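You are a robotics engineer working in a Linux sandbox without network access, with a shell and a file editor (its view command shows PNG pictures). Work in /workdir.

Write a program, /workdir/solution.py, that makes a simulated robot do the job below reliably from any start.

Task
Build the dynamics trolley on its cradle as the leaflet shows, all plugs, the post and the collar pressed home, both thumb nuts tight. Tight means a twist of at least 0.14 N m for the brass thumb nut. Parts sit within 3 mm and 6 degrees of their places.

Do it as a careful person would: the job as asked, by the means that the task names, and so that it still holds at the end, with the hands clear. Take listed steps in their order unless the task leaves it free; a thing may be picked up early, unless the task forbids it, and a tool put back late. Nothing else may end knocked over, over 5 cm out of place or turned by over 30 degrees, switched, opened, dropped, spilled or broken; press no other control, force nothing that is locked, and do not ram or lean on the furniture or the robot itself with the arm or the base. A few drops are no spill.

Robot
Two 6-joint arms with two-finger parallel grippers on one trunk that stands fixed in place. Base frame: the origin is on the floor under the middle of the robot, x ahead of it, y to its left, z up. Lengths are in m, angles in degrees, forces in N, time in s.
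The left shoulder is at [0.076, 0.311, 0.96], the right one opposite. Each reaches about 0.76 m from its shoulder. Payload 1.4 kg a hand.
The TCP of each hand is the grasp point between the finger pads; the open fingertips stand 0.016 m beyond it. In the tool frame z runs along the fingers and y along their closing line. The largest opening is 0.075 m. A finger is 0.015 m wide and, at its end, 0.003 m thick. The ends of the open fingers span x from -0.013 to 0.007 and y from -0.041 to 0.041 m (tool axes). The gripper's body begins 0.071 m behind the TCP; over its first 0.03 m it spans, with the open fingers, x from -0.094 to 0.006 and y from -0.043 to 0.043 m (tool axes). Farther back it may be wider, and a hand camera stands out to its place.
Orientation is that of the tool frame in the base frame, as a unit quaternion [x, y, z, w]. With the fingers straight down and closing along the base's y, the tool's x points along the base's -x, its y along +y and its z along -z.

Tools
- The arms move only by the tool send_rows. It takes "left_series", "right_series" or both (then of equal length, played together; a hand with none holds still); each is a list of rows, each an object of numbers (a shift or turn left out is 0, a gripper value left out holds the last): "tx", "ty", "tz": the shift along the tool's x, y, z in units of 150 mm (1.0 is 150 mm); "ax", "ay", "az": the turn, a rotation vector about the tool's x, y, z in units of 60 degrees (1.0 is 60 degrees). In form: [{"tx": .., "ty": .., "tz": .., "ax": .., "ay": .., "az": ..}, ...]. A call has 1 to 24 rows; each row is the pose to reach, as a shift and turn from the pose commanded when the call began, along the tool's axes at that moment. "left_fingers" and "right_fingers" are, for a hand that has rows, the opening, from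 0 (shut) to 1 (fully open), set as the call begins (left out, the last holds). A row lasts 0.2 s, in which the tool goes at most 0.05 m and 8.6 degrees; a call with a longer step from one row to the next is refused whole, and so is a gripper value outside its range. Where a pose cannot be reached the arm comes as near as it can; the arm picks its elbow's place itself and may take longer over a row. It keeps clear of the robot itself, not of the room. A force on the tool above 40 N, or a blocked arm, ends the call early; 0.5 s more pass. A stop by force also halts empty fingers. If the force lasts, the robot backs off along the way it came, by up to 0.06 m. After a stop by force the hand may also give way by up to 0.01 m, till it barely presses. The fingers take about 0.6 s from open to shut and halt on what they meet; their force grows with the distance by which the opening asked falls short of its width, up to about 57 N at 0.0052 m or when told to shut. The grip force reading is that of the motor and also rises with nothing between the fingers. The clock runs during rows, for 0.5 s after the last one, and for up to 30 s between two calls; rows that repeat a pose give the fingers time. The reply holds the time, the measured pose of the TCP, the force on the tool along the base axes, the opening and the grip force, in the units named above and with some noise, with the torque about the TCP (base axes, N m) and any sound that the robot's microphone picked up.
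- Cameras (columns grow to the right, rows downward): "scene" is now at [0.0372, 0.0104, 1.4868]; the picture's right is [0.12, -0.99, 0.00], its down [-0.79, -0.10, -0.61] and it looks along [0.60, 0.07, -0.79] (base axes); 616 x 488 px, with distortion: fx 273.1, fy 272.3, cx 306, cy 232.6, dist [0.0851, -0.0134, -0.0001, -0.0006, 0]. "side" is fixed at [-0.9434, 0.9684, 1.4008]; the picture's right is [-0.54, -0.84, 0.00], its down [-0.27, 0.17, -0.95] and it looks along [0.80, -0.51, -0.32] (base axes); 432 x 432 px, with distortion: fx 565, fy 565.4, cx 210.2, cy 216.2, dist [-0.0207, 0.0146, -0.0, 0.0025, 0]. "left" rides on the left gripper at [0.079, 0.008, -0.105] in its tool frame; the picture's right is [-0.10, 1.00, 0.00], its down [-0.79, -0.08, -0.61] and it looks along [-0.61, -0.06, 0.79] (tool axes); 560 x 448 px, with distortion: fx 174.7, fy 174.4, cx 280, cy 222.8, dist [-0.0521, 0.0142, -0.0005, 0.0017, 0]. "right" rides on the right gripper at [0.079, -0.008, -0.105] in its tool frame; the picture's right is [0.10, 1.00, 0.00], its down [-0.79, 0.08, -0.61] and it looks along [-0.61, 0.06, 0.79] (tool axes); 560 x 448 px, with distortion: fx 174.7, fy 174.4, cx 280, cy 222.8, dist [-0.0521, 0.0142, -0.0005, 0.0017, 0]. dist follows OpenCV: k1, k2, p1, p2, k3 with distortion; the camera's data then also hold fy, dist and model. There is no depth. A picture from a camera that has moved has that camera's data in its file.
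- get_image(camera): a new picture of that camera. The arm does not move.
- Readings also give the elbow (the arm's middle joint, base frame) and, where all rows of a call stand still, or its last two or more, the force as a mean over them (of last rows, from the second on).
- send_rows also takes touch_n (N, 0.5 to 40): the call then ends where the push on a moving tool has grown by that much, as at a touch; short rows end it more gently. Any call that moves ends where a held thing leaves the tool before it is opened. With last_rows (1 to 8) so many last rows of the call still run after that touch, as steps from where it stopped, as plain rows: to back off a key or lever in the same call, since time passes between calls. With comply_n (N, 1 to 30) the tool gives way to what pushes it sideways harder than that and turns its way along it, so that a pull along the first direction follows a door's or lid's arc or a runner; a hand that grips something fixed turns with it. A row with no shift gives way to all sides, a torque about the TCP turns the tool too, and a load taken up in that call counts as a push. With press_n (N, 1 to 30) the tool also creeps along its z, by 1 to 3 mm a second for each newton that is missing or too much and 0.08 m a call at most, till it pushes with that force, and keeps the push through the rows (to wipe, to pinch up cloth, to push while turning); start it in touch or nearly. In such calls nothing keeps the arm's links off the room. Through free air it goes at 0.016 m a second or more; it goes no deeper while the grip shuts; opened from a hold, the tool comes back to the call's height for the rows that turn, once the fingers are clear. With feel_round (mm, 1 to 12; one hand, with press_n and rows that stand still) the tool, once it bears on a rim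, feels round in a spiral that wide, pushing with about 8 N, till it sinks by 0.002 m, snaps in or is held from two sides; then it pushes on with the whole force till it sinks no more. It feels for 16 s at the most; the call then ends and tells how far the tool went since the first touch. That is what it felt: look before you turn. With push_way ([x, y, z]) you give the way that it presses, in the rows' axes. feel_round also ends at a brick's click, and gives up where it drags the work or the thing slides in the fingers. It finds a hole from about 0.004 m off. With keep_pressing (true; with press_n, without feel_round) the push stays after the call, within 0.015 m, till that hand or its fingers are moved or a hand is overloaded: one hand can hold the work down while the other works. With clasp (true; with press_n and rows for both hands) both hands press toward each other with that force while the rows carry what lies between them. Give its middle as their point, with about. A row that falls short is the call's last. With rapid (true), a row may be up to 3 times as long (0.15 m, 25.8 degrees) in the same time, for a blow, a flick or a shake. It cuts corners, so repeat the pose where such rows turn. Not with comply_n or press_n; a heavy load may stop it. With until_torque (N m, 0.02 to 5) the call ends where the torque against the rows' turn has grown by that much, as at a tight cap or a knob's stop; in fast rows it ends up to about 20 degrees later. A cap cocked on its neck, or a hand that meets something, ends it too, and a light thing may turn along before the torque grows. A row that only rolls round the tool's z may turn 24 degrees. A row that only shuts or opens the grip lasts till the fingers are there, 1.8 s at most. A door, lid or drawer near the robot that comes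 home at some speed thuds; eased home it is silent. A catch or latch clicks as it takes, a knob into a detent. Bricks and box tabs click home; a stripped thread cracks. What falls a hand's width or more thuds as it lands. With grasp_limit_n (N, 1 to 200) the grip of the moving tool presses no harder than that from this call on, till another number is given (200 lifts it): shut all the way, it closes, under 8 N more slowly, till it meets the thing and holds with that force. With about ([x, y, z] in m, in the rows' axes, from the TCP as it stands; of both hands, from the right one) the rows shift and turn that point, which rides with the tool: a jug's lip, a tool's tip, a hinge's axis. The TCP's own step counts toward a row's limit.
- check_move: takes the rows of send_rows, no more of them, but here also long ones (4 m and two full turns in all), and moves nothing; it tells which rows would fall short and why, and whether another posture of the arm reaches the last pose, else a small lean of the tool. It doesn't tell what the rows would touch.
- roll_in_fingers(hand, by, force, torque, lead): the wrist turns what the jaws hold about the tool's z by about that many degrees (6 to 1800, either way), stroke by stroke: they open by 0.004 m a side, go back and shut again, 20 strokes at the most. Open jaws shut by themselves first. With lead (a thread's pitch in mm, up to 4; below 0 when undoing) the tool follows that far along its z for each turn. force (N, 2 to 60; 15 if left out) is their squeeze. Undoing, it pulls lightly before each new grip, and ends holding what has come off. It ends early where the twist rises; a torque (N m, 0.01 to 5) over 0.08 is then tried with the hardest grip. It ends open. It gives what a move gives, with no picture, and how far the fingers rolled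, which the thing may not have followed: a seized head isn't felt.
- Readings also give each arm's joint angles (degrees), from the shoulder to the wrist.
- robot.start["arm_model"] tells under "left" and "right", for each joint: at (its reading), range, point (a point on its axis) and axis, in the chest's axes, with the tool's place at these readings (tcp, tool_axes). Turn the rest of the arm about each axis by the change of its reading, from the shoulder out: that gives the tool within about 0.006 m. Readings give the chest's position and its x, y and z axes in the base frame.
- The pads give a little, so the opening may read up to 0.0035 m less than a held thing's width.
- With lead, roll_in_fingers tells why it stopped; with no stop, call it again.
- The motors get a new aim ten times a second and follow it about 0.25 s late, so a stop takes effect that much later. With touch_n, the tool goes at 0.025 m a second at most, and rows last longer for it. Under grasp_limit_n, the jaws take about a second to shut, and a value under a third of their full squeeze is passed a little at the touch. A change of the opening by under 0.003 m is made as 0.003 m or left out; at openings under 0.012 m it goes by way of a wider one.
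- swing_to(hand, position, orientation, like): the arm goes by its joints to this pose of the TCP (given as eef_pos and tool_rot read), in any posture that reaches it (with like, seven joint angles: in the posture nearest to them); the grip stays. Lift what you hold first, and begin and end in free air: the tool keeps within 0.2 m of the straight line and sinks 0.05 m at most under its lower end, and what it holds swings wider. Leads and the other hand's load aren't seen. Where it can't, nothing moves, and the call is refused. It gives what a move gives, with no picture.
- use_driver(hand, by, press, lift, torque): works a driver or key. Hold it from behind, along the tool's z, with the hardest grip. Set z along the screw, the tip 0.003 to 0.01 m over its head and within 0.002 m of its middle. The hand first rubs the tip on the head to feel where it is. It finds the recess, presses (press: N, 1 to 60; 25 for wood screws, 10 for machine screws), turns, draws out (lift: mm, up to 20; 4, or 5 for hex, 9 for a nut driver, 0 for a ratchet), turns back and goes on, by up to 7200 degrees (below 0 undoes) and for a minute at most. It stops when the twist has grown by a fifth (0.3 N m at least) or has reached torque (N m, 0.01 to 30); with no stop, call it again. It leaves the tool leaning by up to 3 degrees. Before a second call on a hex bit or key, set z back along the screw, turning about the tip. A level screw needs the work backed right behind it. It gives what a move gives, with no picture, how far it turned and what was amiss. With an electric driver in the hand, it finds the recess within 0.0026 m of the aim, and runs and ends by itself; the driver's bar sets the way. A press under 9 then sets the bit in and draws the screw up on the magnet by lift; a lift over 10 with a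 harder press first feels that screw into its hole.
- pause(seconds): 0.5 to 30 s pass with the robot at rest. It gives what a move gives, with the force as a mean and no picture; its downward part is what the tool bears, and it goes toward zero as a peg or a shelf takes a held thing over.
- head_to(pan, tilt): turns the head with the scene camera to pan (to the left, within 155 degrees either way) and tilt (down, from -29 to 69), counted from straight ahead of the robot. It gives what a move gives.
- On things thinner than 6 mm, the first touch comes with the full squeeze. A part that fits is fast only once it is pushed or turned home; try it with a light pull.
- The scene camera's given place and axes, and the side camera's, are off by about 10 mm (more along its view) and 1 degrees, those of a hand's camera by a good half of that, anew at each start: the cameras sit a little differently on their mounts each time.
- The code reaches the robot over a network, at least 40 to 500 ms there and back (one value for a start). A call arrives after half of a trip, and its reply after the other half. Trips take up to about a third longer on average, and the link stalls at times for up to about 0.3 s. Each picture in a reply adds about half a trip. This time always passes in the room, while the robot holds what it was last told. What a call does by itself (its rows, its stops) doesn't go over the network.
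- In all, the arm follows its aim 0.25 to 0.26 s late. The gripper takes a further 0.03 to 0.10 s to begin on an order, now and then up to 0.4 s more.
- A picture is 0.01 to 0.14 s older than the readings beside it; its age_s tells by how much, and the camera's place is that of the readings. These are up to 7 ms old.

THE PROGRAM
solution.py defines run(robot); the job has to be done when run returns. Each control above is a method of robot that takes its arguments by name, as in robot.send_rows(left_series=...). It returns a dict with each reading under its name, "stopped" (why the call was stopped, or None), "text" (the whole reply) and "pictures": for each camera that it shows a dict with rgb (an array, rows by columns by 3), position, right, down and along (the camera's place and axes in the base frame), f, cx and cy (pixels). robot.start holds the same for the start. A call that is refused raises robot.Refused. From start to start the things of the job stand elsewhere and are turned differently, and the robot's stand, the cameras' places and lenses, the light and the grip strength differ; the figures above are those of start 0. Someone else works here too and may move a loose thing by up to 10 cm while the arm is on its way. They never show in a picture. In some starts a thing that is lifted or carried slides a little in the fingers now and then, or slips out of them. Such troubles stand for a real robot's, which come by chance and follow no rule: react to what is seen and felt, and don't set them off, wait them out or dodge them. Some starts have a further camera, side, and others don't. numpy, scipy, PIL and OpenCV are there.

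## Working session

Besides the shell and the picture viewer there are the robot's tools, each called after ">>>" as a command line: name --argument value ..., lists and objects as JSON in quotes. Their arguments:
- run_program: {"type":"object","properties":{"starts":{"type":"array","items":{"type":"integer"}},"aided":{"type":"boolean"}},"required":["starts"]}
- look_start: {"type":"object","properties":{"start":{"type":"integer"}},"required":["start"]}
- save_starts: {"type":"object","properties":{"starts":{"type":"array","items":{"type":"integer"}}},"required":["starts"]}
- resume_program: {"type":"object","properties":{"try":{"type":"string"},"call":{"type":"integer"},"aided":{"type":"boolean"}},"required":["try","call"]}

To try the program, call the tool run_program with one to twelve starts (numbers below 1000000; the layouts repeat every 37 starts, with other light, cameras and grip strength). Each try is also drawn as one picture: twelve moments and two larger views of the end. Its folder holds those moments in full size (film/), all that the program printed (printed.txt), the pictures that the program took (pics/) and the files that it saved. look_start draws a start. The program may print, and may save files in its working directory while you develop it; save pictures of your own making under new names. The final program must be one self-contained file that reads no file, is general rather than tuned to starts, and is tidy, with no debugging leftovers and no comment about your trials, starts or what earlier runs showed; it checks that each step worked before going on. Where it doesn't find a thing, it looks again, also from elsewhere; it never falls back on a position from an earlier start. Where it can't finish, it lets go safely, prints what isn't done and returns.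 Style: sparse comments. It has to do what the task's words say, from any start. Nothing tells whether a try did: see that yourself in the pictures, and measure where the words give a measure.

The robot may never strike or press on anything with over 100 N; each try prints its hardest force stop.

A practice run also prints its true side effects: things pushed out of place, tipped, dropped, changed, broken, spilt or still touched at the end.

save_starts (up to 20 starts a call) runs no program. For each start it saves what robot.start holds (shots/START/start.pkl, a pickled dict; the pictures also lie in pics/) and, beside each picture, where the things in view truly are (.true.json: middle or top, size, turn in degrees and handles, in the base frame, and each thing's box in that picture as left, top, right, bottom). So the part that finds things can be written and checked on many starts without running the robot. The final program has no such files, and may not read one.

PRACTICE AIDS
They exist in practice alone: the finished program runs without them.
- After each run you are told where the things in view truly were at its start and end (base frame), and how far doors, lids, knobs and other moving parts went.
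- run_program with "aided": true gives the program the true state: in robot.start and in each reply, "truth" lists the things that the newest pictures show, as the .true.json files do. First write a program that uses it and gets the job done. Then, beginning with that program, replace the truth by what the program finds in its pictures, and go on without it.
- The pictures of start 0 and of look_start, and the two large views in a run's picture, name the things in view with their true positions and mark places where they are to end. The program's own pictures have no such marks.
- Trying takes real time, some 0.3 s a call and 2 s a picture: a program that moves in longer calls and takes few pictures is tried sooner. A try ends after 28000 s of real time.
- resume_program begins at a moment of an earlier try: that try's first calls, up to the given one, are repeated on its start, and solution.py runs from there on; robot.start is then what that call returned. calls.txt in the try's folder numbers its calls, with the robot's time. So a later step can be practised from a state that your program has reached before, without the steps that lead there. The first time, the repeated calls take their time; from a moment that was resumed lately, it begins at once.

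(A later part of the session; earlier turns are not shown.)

```bash
cd /workdir && cat src/i_plan.py src/b_models.py
```

```text
Grip = collections.namedtuple('Grip', 'hand pose width')
PAD = np.array([(x, 0, z) for x in np.arange(-9.7, 5.6) for z in np.arange(-9.5, 16) if x > -4.5 - (16 - z)])
TIPS = np.array([(-4.7, 0, 16), (5.8, 0, 16)])
PLAY = 7.0


def make_grips(kind):
    """Tool poses in the part's frame with their widths, costs that grow as the hold gets poorer, and a thinned choice."""
    grips = []
    for frame, half, axes in kind.holds:
        for k, degrees, flip in itertools.product(map('xyz'.index, axes), range(0, 360, 10), BOTH):
            closing = flip * np.eye(3)[k]
            ahead = turn(np.eye(3)[k], degrees)[:3, :3] @ np.eye(3)[k - 1]
            facing = np.eye(4)
            facing[:3, :3] = np.c_[np.cross(closing, ahead), closing, ahead]
            reach = np.abs(ahead) @ half
            depths = np.arange(min(reach + 2.5, 13), max(3 - reach, -13), -0.5)
            points = hand_points('left', 2 * half[k] + 4)
            points = points[(points[:, 2] > -25) | (np.arange(len(points)) % 5 == 0)]
            for aside in (1, -2, -5, 4) if len(depths) else ():
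                tools = facing @ np.array([at(aside, 0, depth - 16) for depth in depths])
                deepest = bisect.bisect(tools, False, key=lambda T: kind.shape.distance(apply(frame @ T, points), 3).min() > 1.2)
                for n, T in enumerate(tools[deepest::5 if reach < 9 else 7]):
                    pad = apply(T, PAD)
                    pad = pad[(np.abs(pad) <= np.maximum(half, 2.5)).all(1)]
                    if len(pad) >= 17 and kind.shape.distance(apply(frame @ T, points), 3).min() > 1.2:
                        lever = np.cross(apply(frame, pad.mean(0)) - kind.shape.centre, frame[:3, k])
                        cost = 70 / len(pad) + 0.025 * norm(lever * (1, 1, 1 if kind.flips else 0.3)) + 0.05 * abs(aside - 1)
                        grips.append((frame @ T, 2 * half[k], cost, degrees % 30 == 0 and aside == 1 and n % 2 == 0))
    return tuple(map(np.array, zip(*grips)))


def stand_off(part, grip, back=-EZ):
    """How far the hand has to back away from a grip, along a direction in its own frame, to be clear of the part."""
    points = hand_points(grip.hand.name, 0)
    return next((d for d in range(18, 75, 4) if part.shape.distance(apply(grip.pose, points + d * back), 4).min() >= 4), 75)


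class Stand:
    """How well a hand, with each of some grips, gets at a part in a given pose."""

    def __init__(self, cell, hand, part, pose, grips, widths, lift, strain, rocked=False):
        self.cell, self.hand, self.part, self.widths = cell, hand, part, widths
        self.lifts = np.array([at(z=z) for z in np.arange(0, lift + 8, 8.0)])
        self.tools = pose @ part.kind.same @ grips[:, None]
        room = np.minimum(hand.room(self.tools), hand.room(self.lifts[-1] @ self.tools))
        for x, y in itertools.product(BOTH, BOTH) if rocked and part.kind.corner.any() else ():
            room = np.minimum(room, hand.room(self.lifts[-1] @ pose @ part.kind.rocked(x, y) @ inv(pose) @ self.tools) + 3)
        lean = np.degrees(np.arccos(np.clip(-self.tools[..., 2, 2], -1, 1)))
        q = np.nan_to_num(np.degrees(hand.joints(self.tools)))
        # A leaning tool and a stretched arm both make the hand soft and clumsy.
        costs = strain * ((lean / 40) ** 2 + 0.006 * np.maximum(60 - q[..., 2], 0) ** 2) + np.abs(q[..., 5]) / 300
        costs += 0.12 * np.maximum(16 - room, 0) + np.maximum(5 - room, 0)
        self.costs, self.room = np.where((room > -2) & (lean < 82), costs, np.inf), room
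        i, s = np.nonzero(self.costs < np.inf)
        if len(i):
            gaps = cell.gaps(self.tools[i, s], hand_points(hand.name, widths[i] + PLAY, False), 5, [part])
            self.costs[i, s] += np.where(gaps > 0, 0.1 * (5 - gaps), np.inf)
        self.checked = np.zeros(self.costs.shape, bool)

    def best(self, i):
        """The cost and the tool's pose for one grip, after a close check of the clearance."""
        while True:
            s = self.costs[i].argmin()
            if self.checked[i, s] or self.costs[i, s] == np.inf:
                return self.costs[i, s], self.tools[i, s]
            points = hand_points(self.hand.name, self.widths[i] + PLAY)
            gap = self.cell.gaps(self.lifts @ self.tools[i, s], points, 5, [self.part]).min()
            self.costs[i, s] += 0.1 * (5 - gap) ** 2 + 6 * max(1.3 - gap, 0) if gap > 0 else np.inf
            self.checked[i, s] = True

    def choice(self, extra, count):
        """The best grips here, no two alike."""
        found = []
        for i in np.argsort(self.costs.min(1) + extra):
            if len(found) >= count or self.costs[i].min() == np.inf:
                break
            unlike = np.abs(self.tools[found, 0, :3] - self.tools[i, 0, :3]) * (25, 25, 25, 1)
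            if (unlike.max((1, 2)) > 5.5).all() and self.best(i)[0] < np.inf:
                found.append(i)
        return found


class Planner(Finder):
    """Chooses the grips that bring a part to its seat, from hand to hand if need be."""

    HANDOVER = 3.0

    def plan(self, part, holding=None, whim=0.0):
        """Returns a cost and the grips in turn. holding is the grip in which the part already is; whim varies the choice."""
        kind, seat = part.kind, part.carrier.pose @ part.place
        poses, widths, costs, plain = kind.grips
        costs = costs + whim * self.belief.random.random(len(costs))
        if holding:
            poses, widths = np.r_[poses, [holding.pose]], np.r_[widths, holding.width]
            costs, plain = np.r_[costs, 0], np.r_[plain, False]
        strain = 1.5 if kind.pressed else 1.0
        seats = {h: Stand(self, h, part, seat, poses, widths, part.travel + 10, strain, True) for h in self.hands}
        queue, order, starts, best = [], itertools.count(), {}, (np.inf, None)
        if holding:
            best = seats[holding.hand].best(len(poses) - 1)[0], [holding]
            starts[holding.hand] = [(0.0, len(poses) - 1, holding)]
        for hand in () if holding else self.hands:
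            pick = Stand(self, hand, part, part.pose, poses, widths, 24, 0.5)

            def start(i):
                cost, tool = pick.best(i)
                return cost + costs[i], i, Grip(hand, inv(part.pose) @ tool, widths[i])

            floor = pick.costs.min(1) + seats[hand].costs.min(1) + costs
            for i in np.argsort(floor):
                if floor[i] < best[0] and start(i)[0] + seats[hand].best(i)[0] < best[0]:
                    best = start(i)[0] + seats[hand].best(i)[0], [start(i)[2]]
            if best[0] > self.HANDOVER + 2:
                starts[hand] = [start(i) for i in pick.choice(costs, 70)]
        if best[0] < self.HANDOVER + 2:
            return best
        ends = {h: seats[h].choice(costs, 70) for h in self.hands}
        least = {h: min([seats[h].best(i)[0] + costs[i] for i in ends[h]], default=np.inf) for h in self.hands}
        rest = {h: self.HANDOVER + min(least[self.other(h)], least[h] + self.HANDOVER + 0.4) for h in self.hands}
        for hand, options in starts.items():
            for cost, i, grip in options:
                heapq.heappush(queue, (cost + rest[hand], next(order), cost, i, [grip], False))
        middle = np.flatnonzero(plain & (costs < 1.6))
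        same = kind.same[::2] if kind.round else kind.same
        done = set()
        while queue and queue[0][0] < best[0] and len(done) < 150:
            _, _, cost, i, chain, last = heapq.heappop(queue)
            grip = chain[-1]
            if not last and (grip.hand, i) in done:
                continue
            if len(chain) > 1 and (self.hands_gap(*chain[-2:]) < 2.5 or self.meeting(part, *chain[-2:]) is None):
                continue
            if last:
                return cost, chain
            done.add((grip.hand, i))
            taker = self.other(grip.hand)
            others = np.union1d(middle if len(chain) < 3 else [], ends[taker]).astype(int)
            tools = same @ poses[others, None]
            gaps = self.rough_gaps(grip, taker, tools, widths[others])
            for n, j in enumerate(others):
                for s in np.argsort(-gaps[n])[:3]:
                    if gaps[n, s] > 2.5:
                        total = cost + self.HANDOVER + costs[j] + 0.15 * (8 - gaps[n, s])
                        longer = chain + [Grip(taker, tools[n, s], widths[j])]
                        if j in ends[taker]:
                            whole = total + seats[taker].best(j)[0]
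                            heapq.heappush(queue, (whole, next(order), whole, j, longer, True))
                        if len(chain) < 3:
                            heapq.heappush(queue, (total + rest[taker], next(order), total, j, longer, False))
        return best

    @staticmethod
    def rough_gaps(grip, taker, tools, widths):
        """Distances between a hand that grips and the other hand at many poses."""
        gaps = np.full(tools.shape[:2], -1.0)
        n, s = np.nonzero(tools[..., :3, 2] @ grip.pose[:3, 2] < 0.6)
        shape = hand_shape(grip.hand.name, round(grip.width + PLAY / 2))
        for fine, stride in ((False, 1), (True, 7)):
            if len(n):
                points = hand_points(taker.name, widths[n] + PLAY / 2, fine)[:, ::stride]
                gaps[n, s] = shape.distance(apply(inv(grip.pose) @ tools[n, s], points), 8).min(1)
                n, s = n[gaps[n, s] > 2.5], s[gaps[n, s] > 2.5]
        return gaps

    @staticmethod
    def hands_gap(first, second):
        """The least distance between two hands on one part, as either opens and backs away."""
        backing, least = np.array([at(z=-z) for z in (0, 10, 22, 40)]), 8
        for one, two in ((first, second), (second, first)):
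            points = apply(inv(one.pose) @ two.pose @ backing, hand_points(two.hand.name, two.width + PLAY))
            least = min(least, hand_shape(one.hand.name, round(one.width)).distance(points, 8).min())
            if least < 2.5:
                break
        return least

    def meeting(self, part, giver, taker):
        """A pose of the part over the free table at which both hands hold it at ease, or None."""
        random = np.random.default_rng(1)
        poses = np.tile(np.eye(4), (2500, 1, 1))
        poses[:, :3, :3] = Rotation.random(len(poses), random).as_matrix()
        poses[:, :3, 3] = random.uniform((-170, -60, 130), (-100, 60, 260), (len(poses), 3)) + self.cradle.pose[:3, 3] * (1, 0.5, 1)
        room = np.minimum(giver.hand.room(poses @ giver.pose), taker.hand.room(poses @ taker.pose))
        good = np.flatnonzero(room > 10)
        poses, room = poses[good], room[good]
        for grip in (giver, taker) if len(good) else ():
            room = np.minimum(room, grip.hand.room(poses @ grip.pose @ at(z=-25 - stand_off(part, grip))))
        for k in np.argsort(0.05 * poses[:, 2, 3] - np.minimum(room, 28))[:25]:
            tools = [poses[k] @ grip.pose for grip in (giver, taker)]
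            free = min(self.gaps(T, hand_points(grip.hand.name, 75), 25, [part]) for T, grip in zip(tools, (giver, taker)))
            joints = giver.hand.joints(tools[0]), taker.hand.joints(tools[1])
            if room[k] > 10 and free >= 25 and self.arms_gap(giver.hand, *joints, 30, links_only=True) >= 20:
                return poses[k]
        return None
GREY, WOOD, PLATE, BROWN = (140, 140, 129), (164, 129, 86), (60, 60, 60), (112, 76, 46)
BLUE, WHITE, RED, GREEN = (33, 58, 106), (212, 208, 202), (168, 45, 36), (50, 107, 62)
YELLOW, BRASS, BLACK, IRON = (185, 146, 40), (145, 113, 45), (40, 39, 41), (66, 65, 70)
STEEL, ALLOY, FINGER, WALL = (160, 157, 155), (150, 148, 152), (66, 63, 62), (220, 215, 210)
BOTH = (-1, 1)
TABLE = 740.0


def pins(*places):
    return [rod(2, p, span, 2, (215, 213, 215), tip) for p in places for span, tip in (((-7, 0), 2), ((-7, -10), 0.7))]


def room_shapes(x, y):
    """The table top and what stands around it, for a cradle at x, y."""
    top = box((x - 243, x + 555), (y - 733, y + 800), (-30, 0), GREY, drawn=False)
    others = [box((-400, 163), 420, (600, 885), (70, 68, 70), drawn=False),
              box((-500, 2500), 2500, (-10, 0), (80, 80, 82), drawn=False),
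              box((x + 560, x + 570), 2500, (0, 2500), WALL, drawn=False),
              box((-500, 1300), (y - 745, y - 733), (0, 2500), WALL, drawn=False),
              box((-500, 1300), (2000, 2010), (0, 2500), WALL, drawn=False),
              Solid([(x + d, y + s * 270, TABLE + z) for d, z in ((165, 0), (330, 0), (230, 260), (330, 260)) for s in BOTH],
                    (215, 208, 195), drawn=False),
              box((x + 25, x + 285), (y + 495, y + 780), (TABLE, TABLE + 50), None)]
    return Shape(top), Shape(*others)


def cradle_shape():
    solids = [box(147.7, 58.5, (0, 15.5), PLATE), box(130, 24.6, (15.5, 35.1), BROWN)]
    for s in BOTH:
        solids.append(box((s * 130.5, s * 138.7), 24.6, (15.5, 39.2), BROWN))
        solids += [box((s * 37.5, s * 52.6), (t * 29.5, t * 36.5), (15.5, 39.2), BROWN) for t in BOTH]
    return Shape(*solids)


def chassis_shape():
    solids = [box(130, 29, (35.1, 38.8), BLUE)]
    for s, end, shade in ((-1, WHITE, (85, 82, 76)), (1, RED, (75, 12, 12))):
        solids += [box((s * 110, s * 130), 29, (38.8, 50.7), end), box(84.6, (s * 24.1, s * 29), (38.8, 50.7), BLUE),
                   rod(2, (s * 52, 0), (38.8, 65), 8, BLUE), rod(2, (s * 52, 0), (65, 82.7), 3, STEEL),
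                   box((s * 31, s * 33.3), 17.8, (38.8, 47), BLUE, drawn=False)]
        for t in BOTH:
            x, wall = s * 88 + t * 12.5, (t * 24.1, t * 29)
            solids += [box((x - 7.2, x + 7.2), 8.6, (38.8, 49.2), BLUE), hole(x, 0, 49.2, 2.7, (8, 13, 26)),
                       hole(s * 120, t * 9, 50.7, 2.7, shade), box((s * 91.4, s * 110), wall, (38.8, 50.7), BLUE),
                       box((s * 84.6, s * 91.4), wall, (38.8, 43.7), (185, 182, 176)),
                       box((s * 13, s * 31), (t * 15.6, t * 17.8), (38.8, 47), BLUE, drawn=False)]
    return Shape(*solids)


@functools.lru_cache(64)
def hand_shape(hand, opening):
    """The gripper in its tool frame, with its camera and wrist."""
    levels = [(16, 5.8, -4.7, -0.25, 2.4), (6, 6.2, -15.6, -0.05, 3.9), (-4, 5, -23.7, 0.2, 6.5),
              (-16, 6.5, -35.4, 1.1, 8.6), (-30, 6, -47, 1.7, 15), (-50, 6.5, -80, 2, 28)]
    side = 7.8 if hand == 'left' else -7.8
    solids = [box((-94, 7), 44, (-102, -57), None), rod(2, (-44, 0), (-205, -102), 33, None),
              box((-12, 74), (side - 5, side + 5), (-120, -109), None),
              box((73, 100), (side - 13, side + 13), (-129, -106), None)]
    for s in BOTH:
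        rings = [[(x, s * (opening / 2 + y), z) for x, y in ((front, face), (front, out), (back, face), (back, 0.4 * face + 0.6 * out))]
                 for z, front, back, face, out in levels]
        solids += [Solid(rings[k] + rings[k + 1], FINGER, drawn=k < 4) for k in range(5)]
        solids.append(box((-92, 7), (s * (opening / 2 + 2), s * (opening / 2 + 29)), (-70, -50), None))
    return Shape(*solids)


@functools.lru_cache(None)
def hand_skin(hand, fine):
    """Points on the shut gripper, and the side to which each goes as it opens."""
    shape = hand_shape(hand, 20)
    frame, fingers = Shape(*shape.solids[:4]), Shape(*shape.solids[4:])
    if fine:
        tips, rest = fingers.skin(2.5), fingers.skin(6)
        points = [frame.skin(11), tips[tips[:, 2] > -6], rest[rest[:, 2] <= -6]]
    else:
        corners = np.unique(fingers.corners, axis=0)
        points = [Shape(shape.solids[0], shape.solids[3]).corners, corners[np.isin(corners[:, 2], (16, 6, -16, -50))]]
    side = np.r_[np.zeros(len(points[0])), np.sign(np.vstack(points[1:])[:, 1])][:, None] * EY
    return np.vstack(points) - 10 * side, side


def hand_points(hand, opening, fine=True):
    points, side = hand_skin(hand, fine)
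    return points + side * np.asarray(opening)[..., None, None] / 2


class Kind:
    """A sort of part. holds: (pose, half sizes, axes along which the fingers may close).

    turns: how many turns about z leave it unchanged. weight is in N. shows: the least score that it has in a picture.
    corner: the slopes along x and y with which it is lowered. poke: the opening of fingers that press on its top.
    falls: the height over its seat from which it slides home by itself. play: how far off its seat it still goes in.
    """

    def __init__(self, solids, holds, turns, pressed=False, play=0.6, weight=0.15, flips=False, shows=0.25,
                 corner=(0, 0), poke=0, falls=2, thin=False):
        self.shape = Shape(*solids)
        self.holds, self.pressed, self.play, self.weight, self.falls = holds, pressed, play, weight, falls
        self.round, self.flips, self.shows, self.thin = turns > 2, flips, shows, thin
        self.same = np.array([turn(EZ, 360 * k / turns) @ turn(EX, 180 * f) for f in range(1 + flips) for k in range(turns)])
        self.colour, self.corner, self.poke = solids[0].colour, np.r_[corner, 0], poke

    def rocked(self, x, y):
        """The turn that takes the corner on those sides down."""
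        return step(np.r_[0, 0, 0, np.cross(EZ, self.corner * (x, y, 0))])

    def grips(self):
        return make_grips(self)


def disc(radius, height, bore, colour, shade, **kw):
    solids = [rod(2, (0, 0), (0, height), radius, colour), hole(0, 0, height, bore, shade)]
    return Kind(solids, [(at(z=height / 2), (0, radius, height / 2), 'y')], 24, **kw)


def make_kinds():
    plug = pins((0, -9), (0, 9))
    block = [(at(0, y, 8.8), (8.7, 7.7, 8.8), 'x') for y in (-8, 8)] + [(at(z=8.8), (8.7, 15.7, 8.8), 'xy')]
    wheels = [rod(2, (0, 0), (-36.5, 36.5), 2.4, (135, 130, 128))]
    for s in BOTH:
        wheels += [rod(2, (0, 0), (s * 36.5, s * 43.8), 23, BLACK), rod(2, (0, 0), (s * 36.4, s * 43.9), 19.8, (190, 183, 172)),
                   rod(2, (0, 0), (s * 31, s * 36.5), 5, (180, 173, 162), drawn=False)]
    deck = [box(105, 27, (0, 6.2), ALLOY), rod(2, (0, 0), (6.2, 13.8), 12.8, BLACK), hole(0, 0, 13.8, 4, (12, 12, 12)),
            box((-100, -80), 20, (6.2, 11), GREEN)]
    for s in BOTH:
        deck += [hole(s * 52, 0, 6.2, 3.3, (60, 55, 52)), hole(-90, s * 9, 11, 2.5, (18, 50, 25))]
    boss = [(turn(EZ, yaw) @ at(z=10), (12.8, 0, 3.8), 'x') for yaw in range(-60, 61, 15)]
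    ring = rod(2, (-18, 0), (7.9, 10.1), 8, None)
    return {
        'wheel set': Kind(wheels, [(at(z=16.5), (0, 2.4, 8), 'y'), (at(z=40.1), (0, 23, 3.6), 'y'),
                                   (at(15, 0, 40.1), (7, 10, 3.7), 'z')], 24, weight=0.4, flips=True),
        'ballast': Kind([box(30, 15, (0, 20), IRON)], [(at(z=10), (30, 15, 10), 'xy')], 2, weight=2.6, corner=(0.05, 0.1)),
        'keeper': Kind([box(19.8, 8.6, (0, 14), YELLOW)] + pins((-12.5, 0), (12.5, 0)),
                       [(at(z=7), (19.8, 8.6, 7), 'xyz'), (at(11, 0, 7), (8.8, 8.6, 7), 'y')], 2, True, 0.75),
        'tow eye': Kind([box(8.7, 15.7, (0, 17.6), WHITE, shade=0.3), ring] + plug, block, 1, True, 0.75),
        'buffer': Kind([box(8.7, 15.7, (0, 17.6), RED), rod(0, (0, 9), (8.7, 18), 3.8, STEEL),
                        rod(0, (0, 9), (18, 27.3), 7.8, BLACK)] + plug, block, 1, True, 0.75),
        'deck': Kind(deck, [(at(z=3.1), (15, 27, 3.1), 'y'), *boss], 1, weight=1.5),
        'nut': Kind([rod(2, (0, 0), (4, 14), 10.8, BRASS), rod(2, (0, 0), (0, 4), 7, BRASS), hole(0, 0, 14, 3.2, (45, 30, 10))],
                    [(at(z=9), (0, 10.5, 5), 'y')], 24),
        'post': Kind([rod(2, (0, 0), span, radius, (128, 124, 122), shiny=True) for span, radius in (((0, 46), 5.6), ((-13, 0), 3.8))],
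                     [(at(z=30), (0, 5.6, 15), 'y')], 24, True, shows=-1),
        'brass mass': disc(24, 7, 6.5, BRASS, (110, 85, 55), weight=1, falls=10),
        'red mass': disc(24, 11, 6.5, RED, (80, 25, 20), weight=1, falls=10),
        'clip': Kind([box(9.6, 13.8, (0, 15.4), GREEN), box(14.8, 7, (12, 31.8), GREEN)] + plug,
                     [(at(z=23), (14.8, 7, 8.8), 'xy'), (at(z=7.5), (9.6, 13.8, 7.5), 'xy')], 2, True, 0.75),
        'collar': disc(12, 14, 6.4, (52, 51, 54), (20, 18, 17), pressed=True, poke=15),
        'card': Kind([box(45, 1, (0, 25.8), BLACK)] + [box((s * 20.2, s * 45), 1, (25.8, 55), BLACK) for s in BOTH],
                     [(at(32.6, 0, 42), (12.4, 1, 13), 'y'), (at(z=19), (18, 1, 6.8), 'y')], 2, falls=8, thin=True),
        'stand': Kind([rod(2, (0, 0), span, radius, WOOD, drawn=False) for span, radius in (((0, 10), 12), ((10, 16), 4.7))],
                      [(at(z=5), (0, 12, 5), 'y')], 24, shows=-1),
    }


ON_ITS_WHEELS = turn(EX, 90)
BOARD = box(125, 140, (0, 22), WOOD)
BOARDS = [
    ([box((s * 60, s * 85), (76, 124), (22, 32), WOOD, drawn=False) for s in BOTH]
     + [hole(83 + s * 12.5, y, 22, 3.3, (55, 38, 20)) for s in BOTH for y in (-105, -45)],
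     [('deck', at(0, 100, 32)), ('ballast', at(-60, 35, 22)), ('wheel set', at(-76, -75, 45) @ ON_ITS_WHEELS),
      ('wheel set', at(2, -75, 45) @ ON_ITS_WHEELS), ('keeper', at(83, -45, 22)), ('keeper', at(83, -105, 22))]),
    ([box(30, (110 + s * 1.5, 110 + s * 9), (22, 34), (160, 120, 78)) for s in BOTH],
     [('card', at(0, 110, 22)), ('clip', at(-85, 45, 22)), ('tow eye', at(-5, 45, 22)), ('buffer', at(65, 45, 22)),
      ('brass mass', at(-80, -25, 32)), ('brass mass', at(0, -25, 32)), ('red mass', at(80, -25, 32)),
      ('nut', at(-85, -100, 22)), ('nut', at(-20, -100, 22)), ('collar', at(35, -100, 22)), ('post', at(85, -100, 22))]),
]
# The leaflet's steps: the part, what carries it, its place there, and its way from the first touch to that place.
STEPS = [
    ('wheel set', 'chassis', at(88, 0, 46.2) @ ON_ITS_WHEELS, 8), ('wheel set', 'chassis', at(-88, 0, 46.2) @ ON_ITS_WHEELS, 8),
    ('ballast', 'chassis', at(0, 0, 38.8), 8),
    ('keeper', 'chassis', at(88, 0, 49.2), 10), ('keeper', 'chassis', at(-88, 0, 49.2), 10),
    ('tow eye', 'chassis', at(-120, 0, 50.7), 10), ('buffer', 'chassis', at(120, 0, 50.7), 10),
    ('deck', 'chassis', at(0, 0, 65), 17.7),
    ('nut', 'chassis', at(-52, 0, 77), 5.8), ('nut', 'chassis', at(52, 0, 77), 5.8),
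    ('post', 'deck', at(0, 0, 13.8), 13),
    ('brass mass', 'deck', at(0, 0, 13.8), 46), ('brass mass', 'deck', at(0, 0, 20.8), 39), ('red mass', 'deck', at(0, 0, 27.8), 32),
    ('clip', 'deck', at(-90, 0, 11), 10), ('collar', 'deck', at(0, 0, 38.8), 21),
    ('card', 'clip', at(0, 0, 15.4), 16.4),
]
```

```bash
cd /workdir && cat src/k_turn.py src/e_belief.py; cat dev/lib.py; cat tmp/lift.py; cat dev/lg.sh; cat dev/build.py
```

```text
class Turner(Fitter):
    """Screws the thumb nuts down."""

    THREAD, FULL_TURN, NOTCH = 5.8, 2150, 15
    # The twist is taken well over the 0.14 N m that are asked, since the joints feel it only roughly.
    SQUEEZE, TIGHT = 42, 0.22

    def strokes(self, nut, seat):
        """A hand, and its grips in the seat's frame along the longest clockwise stroke that it can make."""
        poses, widths, costs, _ = nut.kind.grips
        chosen = np.flatnonzero((poses[:, 2, 2] < -0.3) & (costs < costs.min() + 1))
        best, count = (-np.inf, None, None), len(nut.kind.same)
        for hand in self.hands:
            stand = Stand(self, hand, nut, seat, poses[chosen], widths[chosen] + 4, 6, 1)
            for n, i in enumerate(chosen):
                ring = np.tile(stand.costs[n], 2)
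                for first, length in itertools.product(range(count), range(4, 12)):
                    merit = length - 1.5 * ring[first:first + length].max() - 2 * costs[i]
                    if merit > best[0]:
                        tools = stand.tools[n, (first + np.arange(length)[::-1]) % count]
                        gap = self.gaps(tools, hand_points(hand.name, widths[i] + PLAY + 4), 6.5, [nut]).min()
                        steady = np.abs(np.diff(hand.joints(tools), axis=0)).max() < 1
                        merit -= 0.7 * (6.5 - gap)
                        if steady and gap > 2.5 and merit > best[0]:
                            best = merit, hand, inv(seat) @ tools
        if best[1] is None:
            raise Trouble('no hand can turn the nut')
        return best[1:]

    def nut_place(self, nut, turned):
        return at(z=-self.THREAD * min(turned / self.FULL_TURN, 1)) @ nut.place

    def arc(self, hand, nut, grips, advance):
        """Joint angles along a stroke, which follows the thread and bears down a little."""
        places = [self.nut_place(nut, nut.turned + advance * k) for k in range(len(grips))]
        return [hand.nearest(T) for T in at(z=-0.5) @ nut.carrier.pose @ np.array(places) @ grips]

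    def twists(self, hand, nut, path):
        """Makes a stroke by half notches and yields the clockwise twist that the joints give at each."""
        for before, q in zip(path, path[1:]):
            for half in np.linspace(before, q, 5)[1:].reshape(2, 2, 6):
                self.follow(hand, list(half), free=False)
                yield (hand.torque + np.cross(hand.pose[:3, 3] - nut.pose[:3, 3], hand.force) / 1000)[2]

    def tighten(self, nut):
        hand, grips = self.strokes(nut, nut.carrier.pose @ self.nut_place(nut, np.inf))
        width, sweep = nut.kind.grips[1][0], self.NOTCH * (len(grips) - 1)
        self.approach(nut, Grip(hand, grips[0], width + 4))
        self.slide(hand, nut.pose @ grips[0], 7, opening=width + PLAY + 4)

        def rewind():
            self.relax(hand, width + PLAY + 4)
            self.follow(hand, self.arc(hand, nut, grips, 0)[-2::-1], free=False)

        def take_hold():
            nut.local = self.nut_place(nut, nut.turned)
            if nut.turned % 500 < sweep:
                self.look(hand, *self.surroundings(nut))
            tool = nut.pose @ grips[0]
            self.settle(hand, tool, apply(tool, (0, 0, 12)), spread(1.3, 2), 3)
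            self.shut(hand, nut, width, self.SQUEEZE)

        while nut.turned + sweep < self.FULL_TURN:
            take_hold()
            self.follow(hand, self.arc(hand, nut, grips, self.NOTCH)[1:], free=False)
            nut.turned += sweep
            rewind()
        # Strokes with open fingers tell how much of the twist is the joints' own friction.
        idle = []
        for _ in range(2):
            idle.append(list(self.twists(hand, nut, self.arc(hand, nut, grips, 0))))
            rewind()
        felt, limit, tight = [0], nut.turned + sweep + 450, False
        while nut.turned < limit and not tight:
            take_hold()
            for twist, friction in zip(self.twists(hand, nut, self.arc(hand, nut, grips, self.NOTCH)), np.mean(idle, 0)):
                nut.turned += self.NOTCH / 2
                felt.append(twist - friction)
                tight = np.mean(felt[-2:]) > self.TIGHT + 0.08 * (nut.turned < self.FULL_TURN + 20)
                if tight:
                    break
            else:
                rewind()
        self.let_go(hand)
        nut.put(nut.carrier, self.nut_place(nut, np.inf), spread((0.3, 0.3, 2.5), 0.5))
        self.look(hand, *self.family(self.cradle))
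        left = self.height(nut) + self.THREAD
        if not tight or left > 2.5:
            nut.turned = self.FULL_TURN * np.clip(1 - left / self.THREAD, 0, 0.9)
            raise Trouble('the nut is not tight')
        nut.put(nut.carrier, self.nut_place(nut, np.inf), spread(0.3, 0.5))
def spread(shift, degrees):
    """Standard deviations of a pose, from a number or three for its shift and for its turn."""
    return np.r_[np.ones(3) * shift, np.ones(3) * np.radians(degrees)]


class Belief:
    """One Kalman filter over all poses and over the errors of the arms and cameras."""

    def __init__(self):
        self.cover = np.zeros((0, 0))
        self.owners = []
        self.random = np.random.default_rng(0)

    def enrol(self, owner, sigma):
        n = len(self.cover)
        self.cover = np.pad(self.cover, (0, len(sigma)))
        self.cover[n:, n:] = np.diag(np.square(sigma))
        self.owners.append(owner)
        return slice(n, n + len(sigma))

    def nudge(self, change):
        for owner in self.owners:
            owner.nudge(change[owner.slot])

    def save(self):
        return self.cover.copy(), [(owner.parent, owner.local.copy()) for owner in self.owners]

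    def restore(self, saved):
        self.cover = saved[0].copy()
        for owner, (parent, local) in zip(self.owners, saved[1]):
            owner.parent, owner.local = parent, local.copy()

    def between(self, body, other):
        """How the body's pose relative to the other follows the filter's state, in the body's frame."""
        return twist_map(inv(body.pose)) @ (body.twists() - other.twists())

    def doubt(self, body, other):
        A = self.between(body, other)
        return A @ self.cover @ A.T

    def learn(self, A, gap, sigma):
        gain = np.linalg.solve(A @ self.cover @ A.T + np.diag(np.square(sigma)), A @ self.cover).T
        self.nudge(gain @ gap)
        self.cover -= gain @ A @ self.cover
        self.cover = (self.cover + self.cover.T) / 2

    def search(self, picture, camera, bodies, group, anchor):
        """Tries many poses of the group within its doubt; returns the best as a step in the anchor's frame."""
        scene = [(b.shape, b.pose) for b in bodies]
        wanted = [bodies.index(b) for b in group]
        frame, view, doubt = anchor.pose, camera.pose, self.doubt(anchor, camera)
        best, cloud, prior = np.eye(4), 1.7 * doubt, np.linalg.pinv(doubt, 1e-12)
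        for blur, count in ((2.5, 3000), (1.6, 1500), (1.0, 900), (0.7, 500)):
            move = frame @ best @ inv(frame)
            for k in wanted:
                scene[k] = bodies[k].shape, move @ bodies[k].pose
            outline = Outline(picture, view, scene, wanted, 2.0, 1.6)
            if len(outline.uv) < 10:
                break
            pick = self.random.permutation(len(outline.uv))[:200]
            steps = self.random.multivariate_normal(np.zeros(6), cloud, count, check_valid='ignore')
            steps[0] = 0
            shifts = np.einsum('nij,kj->kni', outline.motion()[pick] @ twist_map(frame @ best), steps)
            if blur > 1 and np.median(norm(shifts)) < 1.2 * blur:
                continue
            total = steps + unstep(best)
            score = outline.match(outline.uv[pick] + shifts, blur, 1.2 * blur + 0.7, pick).mean(1)
            top = np.argsort(0.002 * ((total @ prior) * total).sum(1) - score)[:25]
            best, cloud = best @ step(steps[top[0]]), np.cov(steps[top].T) + 0.02 * cloud
        return unstep(best)

    def fit(self, picture, camera, bodies, group):
        """Matches a group that moves as one to the picture; returns how well each body shows."""
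        saved, anchor, n = self.save(), group[0], len(self.cover)
        wanted = [bodies.index(b) for b in group]

        def trace():
            return Outline(picture, camera.pose, [(b.shape, b.pose) for b in bodies], wanted)

        outline, total = trace(), np.zeros(n)
        if len(outline.uv) < 10:
            return {}
        A = self.between(anchor, camera)
        motion = outline.motion() @ twist_map(anchor.pose) @ A
        if np.median(((motion @ self.cover) * motion).sum((1, 2))) > 1.0:
            found = self.search(picture, camera, bodies, group, anchor)
            total = self.cover @ A.T @ np.linalg.solve(A @ self.cover @ A.T + 1e-12 * np.eye(6), found)
            self.nudge(total)
            outline = trace()
        for reach in (3, 2, 2):
            if len(outline.uv) < 10:
                self.restore(saved)
                return {}
            offset, weight = outline.measure(outline.uv, reach)
            across = np.einsum('ni,nij->nj', outline.normal, outline.motion())
            members = [(outline.body == k, bodies[k].twists() - camera.twists()) for k in wanted if k in outline.body]
            change = np.zeros(n)
            for _ in range(4):
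                H, g = np.zeros((n, n)), np.zeros(n)
                for own, twists in members:
                    J, r = across[own], offset[own]
                    w = weight[own] / (1 + ((r - J @ (twists @ change)) / (reach / 3)) ** 2)
                    w /= 0.3 ** 2 * (1 + w.sum() / 60)
                    # Blur may swell or shrink a whole outline, so its size says little.
                    swell = J.T @ w / (w.sum() + 0.25 ** -2)
                    H += twists.T @ (J.T @ (J * w[:, None]) - np.outer(swell, J.T @ w)) @ twists
                    g += twists.T @ (J.T @ (w * r) - swell * (w @ r))
                after = np.linalg.solve(np.eye(n) + self.cover @ H, self.cover)
                change = after @ (g + H @ total) - total
            self.nudge(change)
            total += change
            outline = trace()
            if norm(change @ np.swapaxes(motion, 1, 2)).max() < 0.4:
                break
        match = outline.match() if len(outline.uv) else np.zeros(0)
        if len(match) < 10 or match.mean() < 0.22:
            self.restore(saved)
            return {b: 0.0 for b in group}
        self.cover = (after + after.T) / 2
        return {bodies[k]: match[outline.body == k].mean() for k in wanted if (outline.body == k).sum() >= 8}

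    def see(self, picture, camera, bodies, wanted):
        """Learns from one picture, group by group, the large and well known things first."""
        todo, scores = list(wanted), {}
        while todo:
            anchor = todo[0]
            slack = [np.diag(self.doubt(b, anchor)) @ np.repeat([1, b.shape.radius ** 2], 3) for b in todo]
            group = [b for b, s in zip(todo, slack) if s < 2.0 ** 2]
            scores.update(self.fit(picture, camera, bodies, group))
            todo = [b for b in todo if b not in group]
        return scores


class Body:
    """A rigid thing, placed relative to its parent."""

    def __init__(self, belief, name, shape, parent, local, sigma):
        self.belief, self.name, self.shape, self.parent, self.local = belief, name, shape, parent, local.copy()
        self.slot = belief.enrol(self, sigma)

    @property
    def pose(self):
        return self.local if self.parent is None else self.parent.pose @ self.local

    @property
    def middle(self):
        return apply(self.pose, self.shape.centre) if self.shape else self.pose[:3, 3]

    def nudge(self, change):
        self.local = self.local @ step(change)

    def twists(self):
        out = np.zeros((6, len(self.belief.cover))) if self.parent is None else self.parent.twists()
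        out[:, self.slot] = twist_map(self.pose)
        return out

    def attach(self, parent):
        """Gives the body a new parent and leaves it where it is."""
        F = np.eye(len(self.belief.cover))
        F[self.slot] = self.belief.between(self, parent)
        self.belief.cover = F @ self.belief.cover @ F.T
        self.parent, self.local = parent, inv(parent.pose) @ self.pose

    def loosen(self, sigma, frame=None):
        """Adds doubt, given about the body's middle along the axes of a frame (the world's if None)."""
        axes = at(*self.middle)
        if frame is not None:
            axes[:3, :3] = frame[:3, :3]
        G = twist_map(inv(self.pose) @ axes) * sigma
        self.belief.cover[self.slot, self.slot] += G @ G.T

    def put(self, parent, local, sigma):
        """Forgets what was known and starts again from this place."""
        self.parent, self.local = parent, local.copy()
        self.belief.cover[self.slot] = self.belief.cover[:, self.slot] = 0
        self.loosen(sigma)
import sys,os,pickle,time,glob,traceback,json
sys.path.insert(0,'/workdir/dev')
for _f in sorted(glob.glob(os.environ.get('SRC','/workdir/src')+'/*.py')): exec(compile(open(_f).read(),_f,'exec'))
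np.set_printoptions(precision=2,suppress=True,linewidth=170)
from show import grid,lab
from truth import things
def overlay(pic,cam,bodies,wanted,scale=3,box=None,flip=True):
    im=cv2.resize(np.clip(pic.rgb[...,::-1],0,255).astype(np.uint8),None,fx=scale,fy=scale,interpolation=cv2.INTER_CUBIC)
    o=Outline(pic,cam,[(b.shape,b.pose) for b in bodies],[bodies.index(b) for b in wanted],3)
    if len(o.uv):
        for (u,v),m in zip((o.uv+.5)*scale-.5,o.match()): cv2.circle(im,(int(u*16),int(v*16)),13,(0,255,0) if m>.3 else (255,0,255),-1,cv2.LINE_AA,4)
    if box: im=im[box[1]*scale:box[3]*scale,box[0]*scale:box[2]*scale]
    return cv2.rotate(im,cv2.ROTATE_180) if flip else im
class Rec:
    """Records all calls."""
    def __init__(s,robot,n=0): pickle.dump(robot.start,open("start.pkl","wb")); s.robot=robot; s.start=robot.start; s.Refused=robot.Refused; s.log=[]; s.n=n; s.t=0; s.truth=s.last_truth=None
    def __getattr__(s,name):
        if name.startswith('__'): raise AttributeError(name)
        def f(**k):
            r=getattr(s.robot,name)(**k); s.n+=1; s.t=r.get('time_s',s.t)
            with open('calls.pkl','ab') as fh: pickle.dump((s.n,name,k,{a:b for a,b in r.items() if a!='pictures'}),fh)
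            if r.get('pictures'):
                os.makedirs('raw',exist_ok=True); pickle.dump(r,open(f'raw/{s.n:04d}.pkl','wb'))
            if 'truth' in r: s.last_truth=r['truth']
            if 'truth' in r and name=='get_image': s.truth=r['truth']
            return r
        return f
    def save(s): pickle.dump(s.start,open('start.pkl','wb'))
def calls(d):
    out={}
    with open(d+'/calls.pkl','rb') as f, contextlib.suppress(EOFError):
        while 1: n,*r=pickle.load(f); out[n]=r
    return out
class Replay:
    Refused=RuntimeError
    def __init__(s,run): s.start,s.log=pickle.load(open(glob.glob(f'/workdir/runs/{run}/log.pkl')[0],'rb')); s.i=0; s.n=0; s.t=0; s.truth=s.last_truth=None
    def __getattr__(s,name):
        if name.startswith('__'): raise AttributeError(name)
        def f(**k):
            n,nm,kk,r=s.log[s.i]; assert nm==name,(n,nm,name); s.i+=1; s.n=n; s.t=r.get('time_s',s.t)
            if 'truth' in r: s.last_truth=r['truth']
            if 'truth' in r and name=='get_image': s.truth=r['truth']
            return r
        return f
def dump(c,name):
    r=c.robot; c.robot=None
    try:
        class P(pickle.Pickler):
            def persistent_id(s,o):
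                for k,v in c.kinds.items():
                    if o is v: return ('kind',k)
                    if o is v.shape: return ('shape',k)
                if o is c.kinds: return ('kinds',0)
                if isinstance(o,type) and globals().get(o.__name__) is o: return ('cls',o.__name__)
        for h in c.hands: h.picture._tones={}
        P(open(name,'wb')).dump(c)
    finally: c.robot=r
def load(name,robot=None):
    kinds=make_kinds()
    class U(pickle.Unpickler):
        def persistent_load(s,p): return globals()[p[1]] if p[0]=='cls' else kinds if p[0]=='kinds' else kinds[p[1]] if p[0]=='kind' else kinds[p[1]].shape
    c=U(open(name,'rb')).load(); c.robot=robot; return c
def fmt(v,n=1): return '['+' '.join(f'{x:.{n}f}' for x in np.ravel(v))+']'
def six(d): return fmt(d[:3])+fmt(np.degrees(d[3:]))
NAMES={'wheel set':'wheel set','ballast block':'ballast','trolley deck':'deck','brass mass':'brass mass','red mass':'red mass','timing card':'card','axle keeper':'keeper','brass thumb nut':'nut','mass post':'post','grip collar':'collar','card clip':'clip','red buffer':'buffer','tow hitch':'tow eye'}
def talkative(base):
    class Dev(base):
        def say(s,*a): print(f'#{s.robot.n} {s.robot.t:.0f}s',*a,flush=True)
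        def call(s,control,**k):
            r=super().call(control,**k)
            extra=[l for l in r['text'].split('\n') if l.strip() and not l.startswith(('time_s','left_','right_','chest','head')) and 'joints allow' not in l]
            extra=[l for l in extra if not l.startswith('stops so far')]
            if extra: s.say('   TEXT',' | '.join(extra)[:400],fmt(max((h.force for h in s.hands),key=norm)))
            return r
        def look(s,hand,*wanted):
            sc=super().look(hand,*wanted); s.compare()
            if wanted:
                p=s.current if s.current in wanted else None; first=wanted[0]
                if p or not (s.current and s.holder(s.current)): s.say(f'  look {hand.name[0]}',first.name,f'{sc.get(first,9):.2f}',*([p.name,f'{sc.get(p,9):.2f}'] if p else []))
                s.picture(hand,p or s.current or first,wanted)
            return sc
        def true(s,part,ref=None):
            ts=[t for t in s.robot.last_truth or [] if NAMES.get(t['name'])==part.name]
            if not ts: return 'T?'
            t=min(ts,key=lambda t:norm(np.array(t['centre'])*1000-part.middle))
            return 'T'+fmt(np.array(t['centre'])*1000-(part.middle if ref is None else ref))+f"/{t['tilt']}"
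        def state(s,part):
            o=s.offset(part); h=s.holder(part)
            return fmt(o[0])+f'{o[1]:.0f} '+s.true(part,apply(part.carrier.pose@part.place,part.shape.centre))+(' F'+fmt(h.force,0) if h else '')
        def locate(s,part,eyes,*a):
            before=part.local.copy(); t=time.time(); r=super().locate(part,eyes,*a)
            if getattr(s,'mute',0): s.say('    scan',f'{r:.2f}',s.true(part)); return r
            s.say('  locate',''.join(e.name[0] for e in eyes),f'{r:.2f}','moved',six(unstep(inv(before)@part.local)),s.true(part),f'{time.time()-t:.0f}s' if time.time()-t>4 else '')
            for e in eyes: s.picture(e,part,list(dict.fromkeys(s.family(s.cradle)+[part])),e.pn)
            return r
        def take_picture(s,hand):
            r=super().take_picture(hand)
            if hand: hand.pn=s.robot.n
            return r
        def sink(s,part,h):
            if h<part.travel: s.say('  ready',s.state(part))
            super().sink(part,h); s.say('  sunk',s.state(part))
        def has_entered(s,part):
            r=super().has_entered(part); s.say('ENTER',part.name,r,s.state(part),'lean',round(np.degrees(np.arccos(np.clip(-s.holder(part).pose[2,2],-1,1))))); return r
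        def sweep(s,part,*a):
            n=s.robot.n; super().sweep(part,*a)
            if s.robot.n>n: s.say('  swept',s.robot.n-n,s.state(part))
        def zigzag(s,part,*a):
            n=s.robot.n; super().zigzag(part,*a); s.say('  zigzag',s.robot.n-n,s.state(part))
        def gauge(s,part):
            r=super().gauge(part); s.say('  gauge',f'{r:.1f}',s.state(part)); return r
        def lower_home(s,part):
            r=super().lower_home(part); s.say('HOME',part.name,r,s.state(part)); return r
        def push(s,hand,force,point):
            super().push(hand,force,point)
            if norm(force)>8: s.say('  press',fmt(force,0),s.state(s.current),fmt(hand.force,0))
        def press_home(s,part):
            r=super().press_home(part); s.say('HOME',part.name,part.snapped,s.state(part)); return r
        def review(s,part,eyes):
            r=super().review(part,eyes); s.say('REVIEW',part.name,f'{r:.2f}',s.state(part)); return r
        def poke(s,part,*a):
            s.say('POKE',part.name); return super().poke(part,*a)
        def follow(s,hand,path,*a,**k):
            try: super().follow(hand,path,*a,**k)
            except Trouble: s.say('FOLLOW',fmt(np.degrees(path[-1])),fmt(np.degrees(hand.q-path[-1]))); raise
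        def persist(s,what,action):
            def act(attempt):
                try: return action(attempt)
                except Exception as e:
                    s.say('TROUBLE',type(e).__name__,e,'<'.join(f.name+str(f.lineno) for f in traceback.extract_tb(e.__traceback__)[::-1] if 'lib.py' not in f.filename)); raise
            return super().persist(what,act)
        def mount(s,name,*a):
            super().mount(name,*a); s.say('DONE',len(STEPS)-len(s.todo),name,f'cpu {time.process_time():.0f}')
            try: dump(s,f's{s.robot.n}.pkl')
            except Exception as e: s.say('no dump',repr(e))
        def draw_out(s,part):
            if part.forced: s.say('DRAW OUT',part.name)
            super().draw_out(part)
        def compare(s):
            told=s.__dict__.setdefault('_told',{})
            for t in s.robot.truth or []:
                ps=[p for p in s.parts if p.name==NAMES.get(t['name'])]
                if ps and all(p.found for p in ps) and s.robot.n>14:
                    d=min((np.array(t['centre'])*1000-apply(p.pose,p.shape.centre) for p in ps),key=norm)
                    if norm(d)>9 and norm(told.get(t['name'],0)-d)>6: s.say('  TRUTH',t['name'],fmt(d,0),t['centre'],t['yaw'],t['tilt']); told[t['name']]=d
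        def settle(s,hand,*a,**k):
            n=s.robot.n; r=super().settle(hand,*a,**k)
            if r>1: s.say(f'  settle {r:.2f} in',s.robot.n-n)
            return r
        def picture(s,hand,p,wanted,n=None):
            n=n or s.robot.n
            os.makedirs('ov',exist_ok=True)
            uv=hand.picture.project(apply(inv(hand.camera.pose),apply(p.pose,p.shape.centre)))
            u,v=np.clip(uv,(90,70),hand.picture.size-(90,70)).astype(int)
            try: cv2.imwrite(f'ov/{n:04d}.jpg',lab(overlay(hand.picture,hand.camera.pose,s.bodies(),list(wanted),3,(u-90,v-70,u+90,v+70)),f'{n} {hand.name[0]} {p.name}'))
            except Exception as e: print(e)
        def twists(s,*a):
            out=[]
            try:
                for t in super().twists(*a): out.append(t); yield t
            finally: s.say('  twists',fmt(out,2),a[1].turned,f'{a[0].opening:.1f}')
        def strokes(s,*a):
            h,g=super().strokes(*a); s.say('STROKES',h.name,len(g),round(np.degrees(np.arccos(np.clip(-g[0,2,2],-1,1))))); return h,g
        def close_on(s,part,grip,*a):
            try: super().close_on(part,grip,*a)
            finally: s.say('  closed',f'{grip.hand.opening:.1f}/{grip.width:.1f}',six(unstep(inv(part.pose@grip.pose)@grip.hand.pose)))
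        def plan(s,part,*a):
            t=time.time(); r=super().plan(part,*a); s.focus=part
            lean=lambda T:round(np.degrees(np.arccos(np.clip(-T[2,2],-1,1))))
            s.say('PLAN',part.name,f'{r[0]:.1f}',[(g.hand.name[0],round(float(g.width)),lean(part.pose@g.pose)) for g in r[1] or []],f'{time.time()-t:.0f}s'); return r
        def rel(s,a,b):
            ts={NAMES.get(t['name']):t for t in s.robot.last_truth or []}
            if a not in ts or b not in ts: return 'R?'
            return 'R'+fmt((np.array(ts[a]['centre'])-ts[b]['centre'])*1000)+f" tilt {ts[a]['tilt']} yaw {ts[a]['yaw']}/{ts[b]['yaw']}"
        def shift_board(s,way,whim):
            b=s.knob.parent; before=b.pose; s.say('SHIFT',fmt(way,0))
            super().shift_board(way,whim); s.say('SHIFTED',six(unstep(inv(before)@b.pose)),'off',six(unstep(inv(s.cradle.pose@b.place)@b.pose)))
        def examine(s,card):
            before=card.local.copy(); s.mute=True
            try: super().examine(card)
            finally: s.mute=False
            s.say('EXAMINE moved',six(unstep(inv(before)@card.local)),s.true(card),'tilt',round(np.degrees(np.arccos(card.pose[2,2]))),f'{s.showing(card,s.hands):.2f}')
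            for e in s.hands: s.picture(e,card,[card]+s.hands,e.pn)
        def centre(s,card,eyes):
            s.say('CENTRE',s.state(card),s.rel('card','clip')); super().centre(card,eyes); s.say('CENTRED',s.state(card),s.rel('card','clip'))
        def confirm(s,part,*a):
            try: super().confirm(part,*a)
            finally:
                if part.name=='card': s.say('CARD',s.state(part),s.rel('card','clip'))
        def mind_pins(s,part,views):
            before=part.local.copy(); super().mind_pins(part,views); s.say('  pins',part.name,'flipped' if angle(before,part.local)>90 else 'kept')
        def square_up(s,part):
            before=part.pose; super().square_up(part); s.say('  square',six(unstep(inv(before)@part.pose)))
        def inspect(s,part,spot):
            r=super().inspect(part,spot); s.say('inspect',part.name,fmt(spot),r,six(unstep(part.pose))); return r
    Dev.__qualname__=Dev.__name__='Dev'; globals()['Dev']=Dev
    return Dev
def sheet(run,ns,cols=3):
    d=glob.glob(f'/workdir/runs/{run}*')[0]
    fs=[f for f in sorted(glob.glob(d+'/ov/*.jpg')) if int(f[-8:-4]) in ns]
    grid([cv2.imread(f) for f in fs],cols)
import contextlib
TOP=globals().get('Builder') or Turner
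def refresh(c):
    c.cradle.shape=cradle_shape(); c.chassis.shape=chassis_shape(); c.table.shape,c.room.shape=room_shapes(*c.cradle.pose[:2,3])
    for b,(extras,_) in zip(c.boards,BOARDS): b.shape=Shape(BOARD,*extras)
@contextlib.contextmanager
def quiet():
    with open('log.txt','w') as f, contextlib.redirect_stdout(f): yield
    print(''.join(open('log.txt').readlines()[-1:])[:200])
def zoom(run,ns,cols=3,crop=(120,90,420,330),s=1):
    d=glob.glob(f'/workdir/runs/{run}*')[0]; ims=[]
    for n in ns:
        im=cv2.imread(f'{d}/ov/{n:04d}.jpg')[crop[1]:crop[3],crop[0]:crop[2]]; ims.append(lab(cv2.resize(im,None,fx=s,fy=s,interpolation=cv2.INTER_AREA if s<1 else cv2.INTER_CUBIC),n))
    grid(ims,cols)
class Again:
    """Replays a recorded run; raises Halt at call `until`."""
    Refused=type('Refused',(Exception,),{})
    class Halt(BaseException): pass
    def __init__(s,run,n=0,until=10**9):
        s.d=glob.glob(f'/workdir/runs/{run}')[0]; s.log=calls(s.d); s.n=n; s.t=0; s.until=until; s.truth=s.last_truth=None
        s.start=pickle.load(open(s.d+'/start.pkl','rb')) if os.path.exists(s.d+'/start.pkl') else None
    def __getattr__(s,name):
        if name.startswith('__'): raise AttributeError(name)
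        def f(**k):
            if s.n>=s.until or s.n+1 not in s.log: raise s.Halt
            s.n+=1; nm,kk,r=s.log[s.n]; assert nm==name,(s.n,nm,name)
            if name=='get_image': r=pickle.load(open(f'{s.d}/raw/{s.n:04d}.pkl','rb'))
            s.t=r.get('time_s',s.t)
            if 'truth' in r: s.last_truth=r['truth']
            if 'truth' in r and name=='get_image': s.truth=r['truth']
            return r
        return f
import sys; sys.path.insert(0,'/workdir/dev')
from lib import *
for a in sys.argv[1:]:
    run,h,ns=a.split(':'); L=calls(f'/workdir/runs/{run}'); a,b=map(int,ns.split('-')); print(run)
    for n in range(a,b+1):
        nm,k,r=L[n]
        if nm=='send_rows' and h+'_series' in k:
            last=k[h+'_series'][-1]; R=Rotation.from_quat(r[h+'_tool_rot']).as_matrix()
            print('  ',n,len(k[h+'_series']),'cmd',fmt(R@np.array([last['tx'],last['ty'],last['tz']])*150,0),'pos',fmt(np.array(r[h+'_eef_pos'])*1000),'F',fmt(r[h+'_ft_force'],0),f"{r[h+'_opening']*1000:.1f}")
#!/bin/bash
# lg.sh RUN FROM TO
awk -v a=$2 -v b=$3 '/^#/{n=substr($1,2)+0} n>=a&&n<=b' /workdir/runs/$1/log.txt | grep -v -E 'TEXT stops so far: [0-9]+ \[|^  File|^    ' | sed -E 's/^(#[0-9]+) [0-9]+s +/\1 /; s/ local  doubt.*//; s/ doubt.*//; s/the commanded pose is now the measured one//; s/-?\b0\.0([] ])/0\1/g' | cut -c1-170
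"""python3 dev/build.py [dbg]: joins src/*.py into solution.py; dbg adds the recorder and the log"""
import glob,sys,re
parts=[open(f).read().strip('\n') for f in sorted(glob.glob('/workdir/src/*.py'))]
text='\n\n\n'.join(parts)+'\n'
if len(sys.argv)>1:
    lib=open('/workdir/dev/lib.py').read(); show=open('/workdir/dev/show.py').read()
    def cut(s,a,b): return s[s.index(a):s.index(b)]
    lab=re.search(r'def lab\(.*?(?=\ndef |\Z)',show,re.S).group(0)
    text+='\n\nimport sys,os,pickle,time,traceback\n'+lab+'\n'+cut(lib,'def overlay','def calls')+cut(lib,'def dump','def load')+cut(lib,'def fmt','def sheet')+'''
_run=run; Builder=talkative(Builder)
def run(robot):
    with open('log.txt','w') as f, contextlib.redirect_stdout(f):
        try: _run(Rec(robot))
        except Exception: traceback.print_exc(file=sys.stdout)
    print(''.join(l for l in open('log.txt') if not l.startswith('#'))[-1200:])
'''
open('/workdir/solution.py','w').write(text)
```

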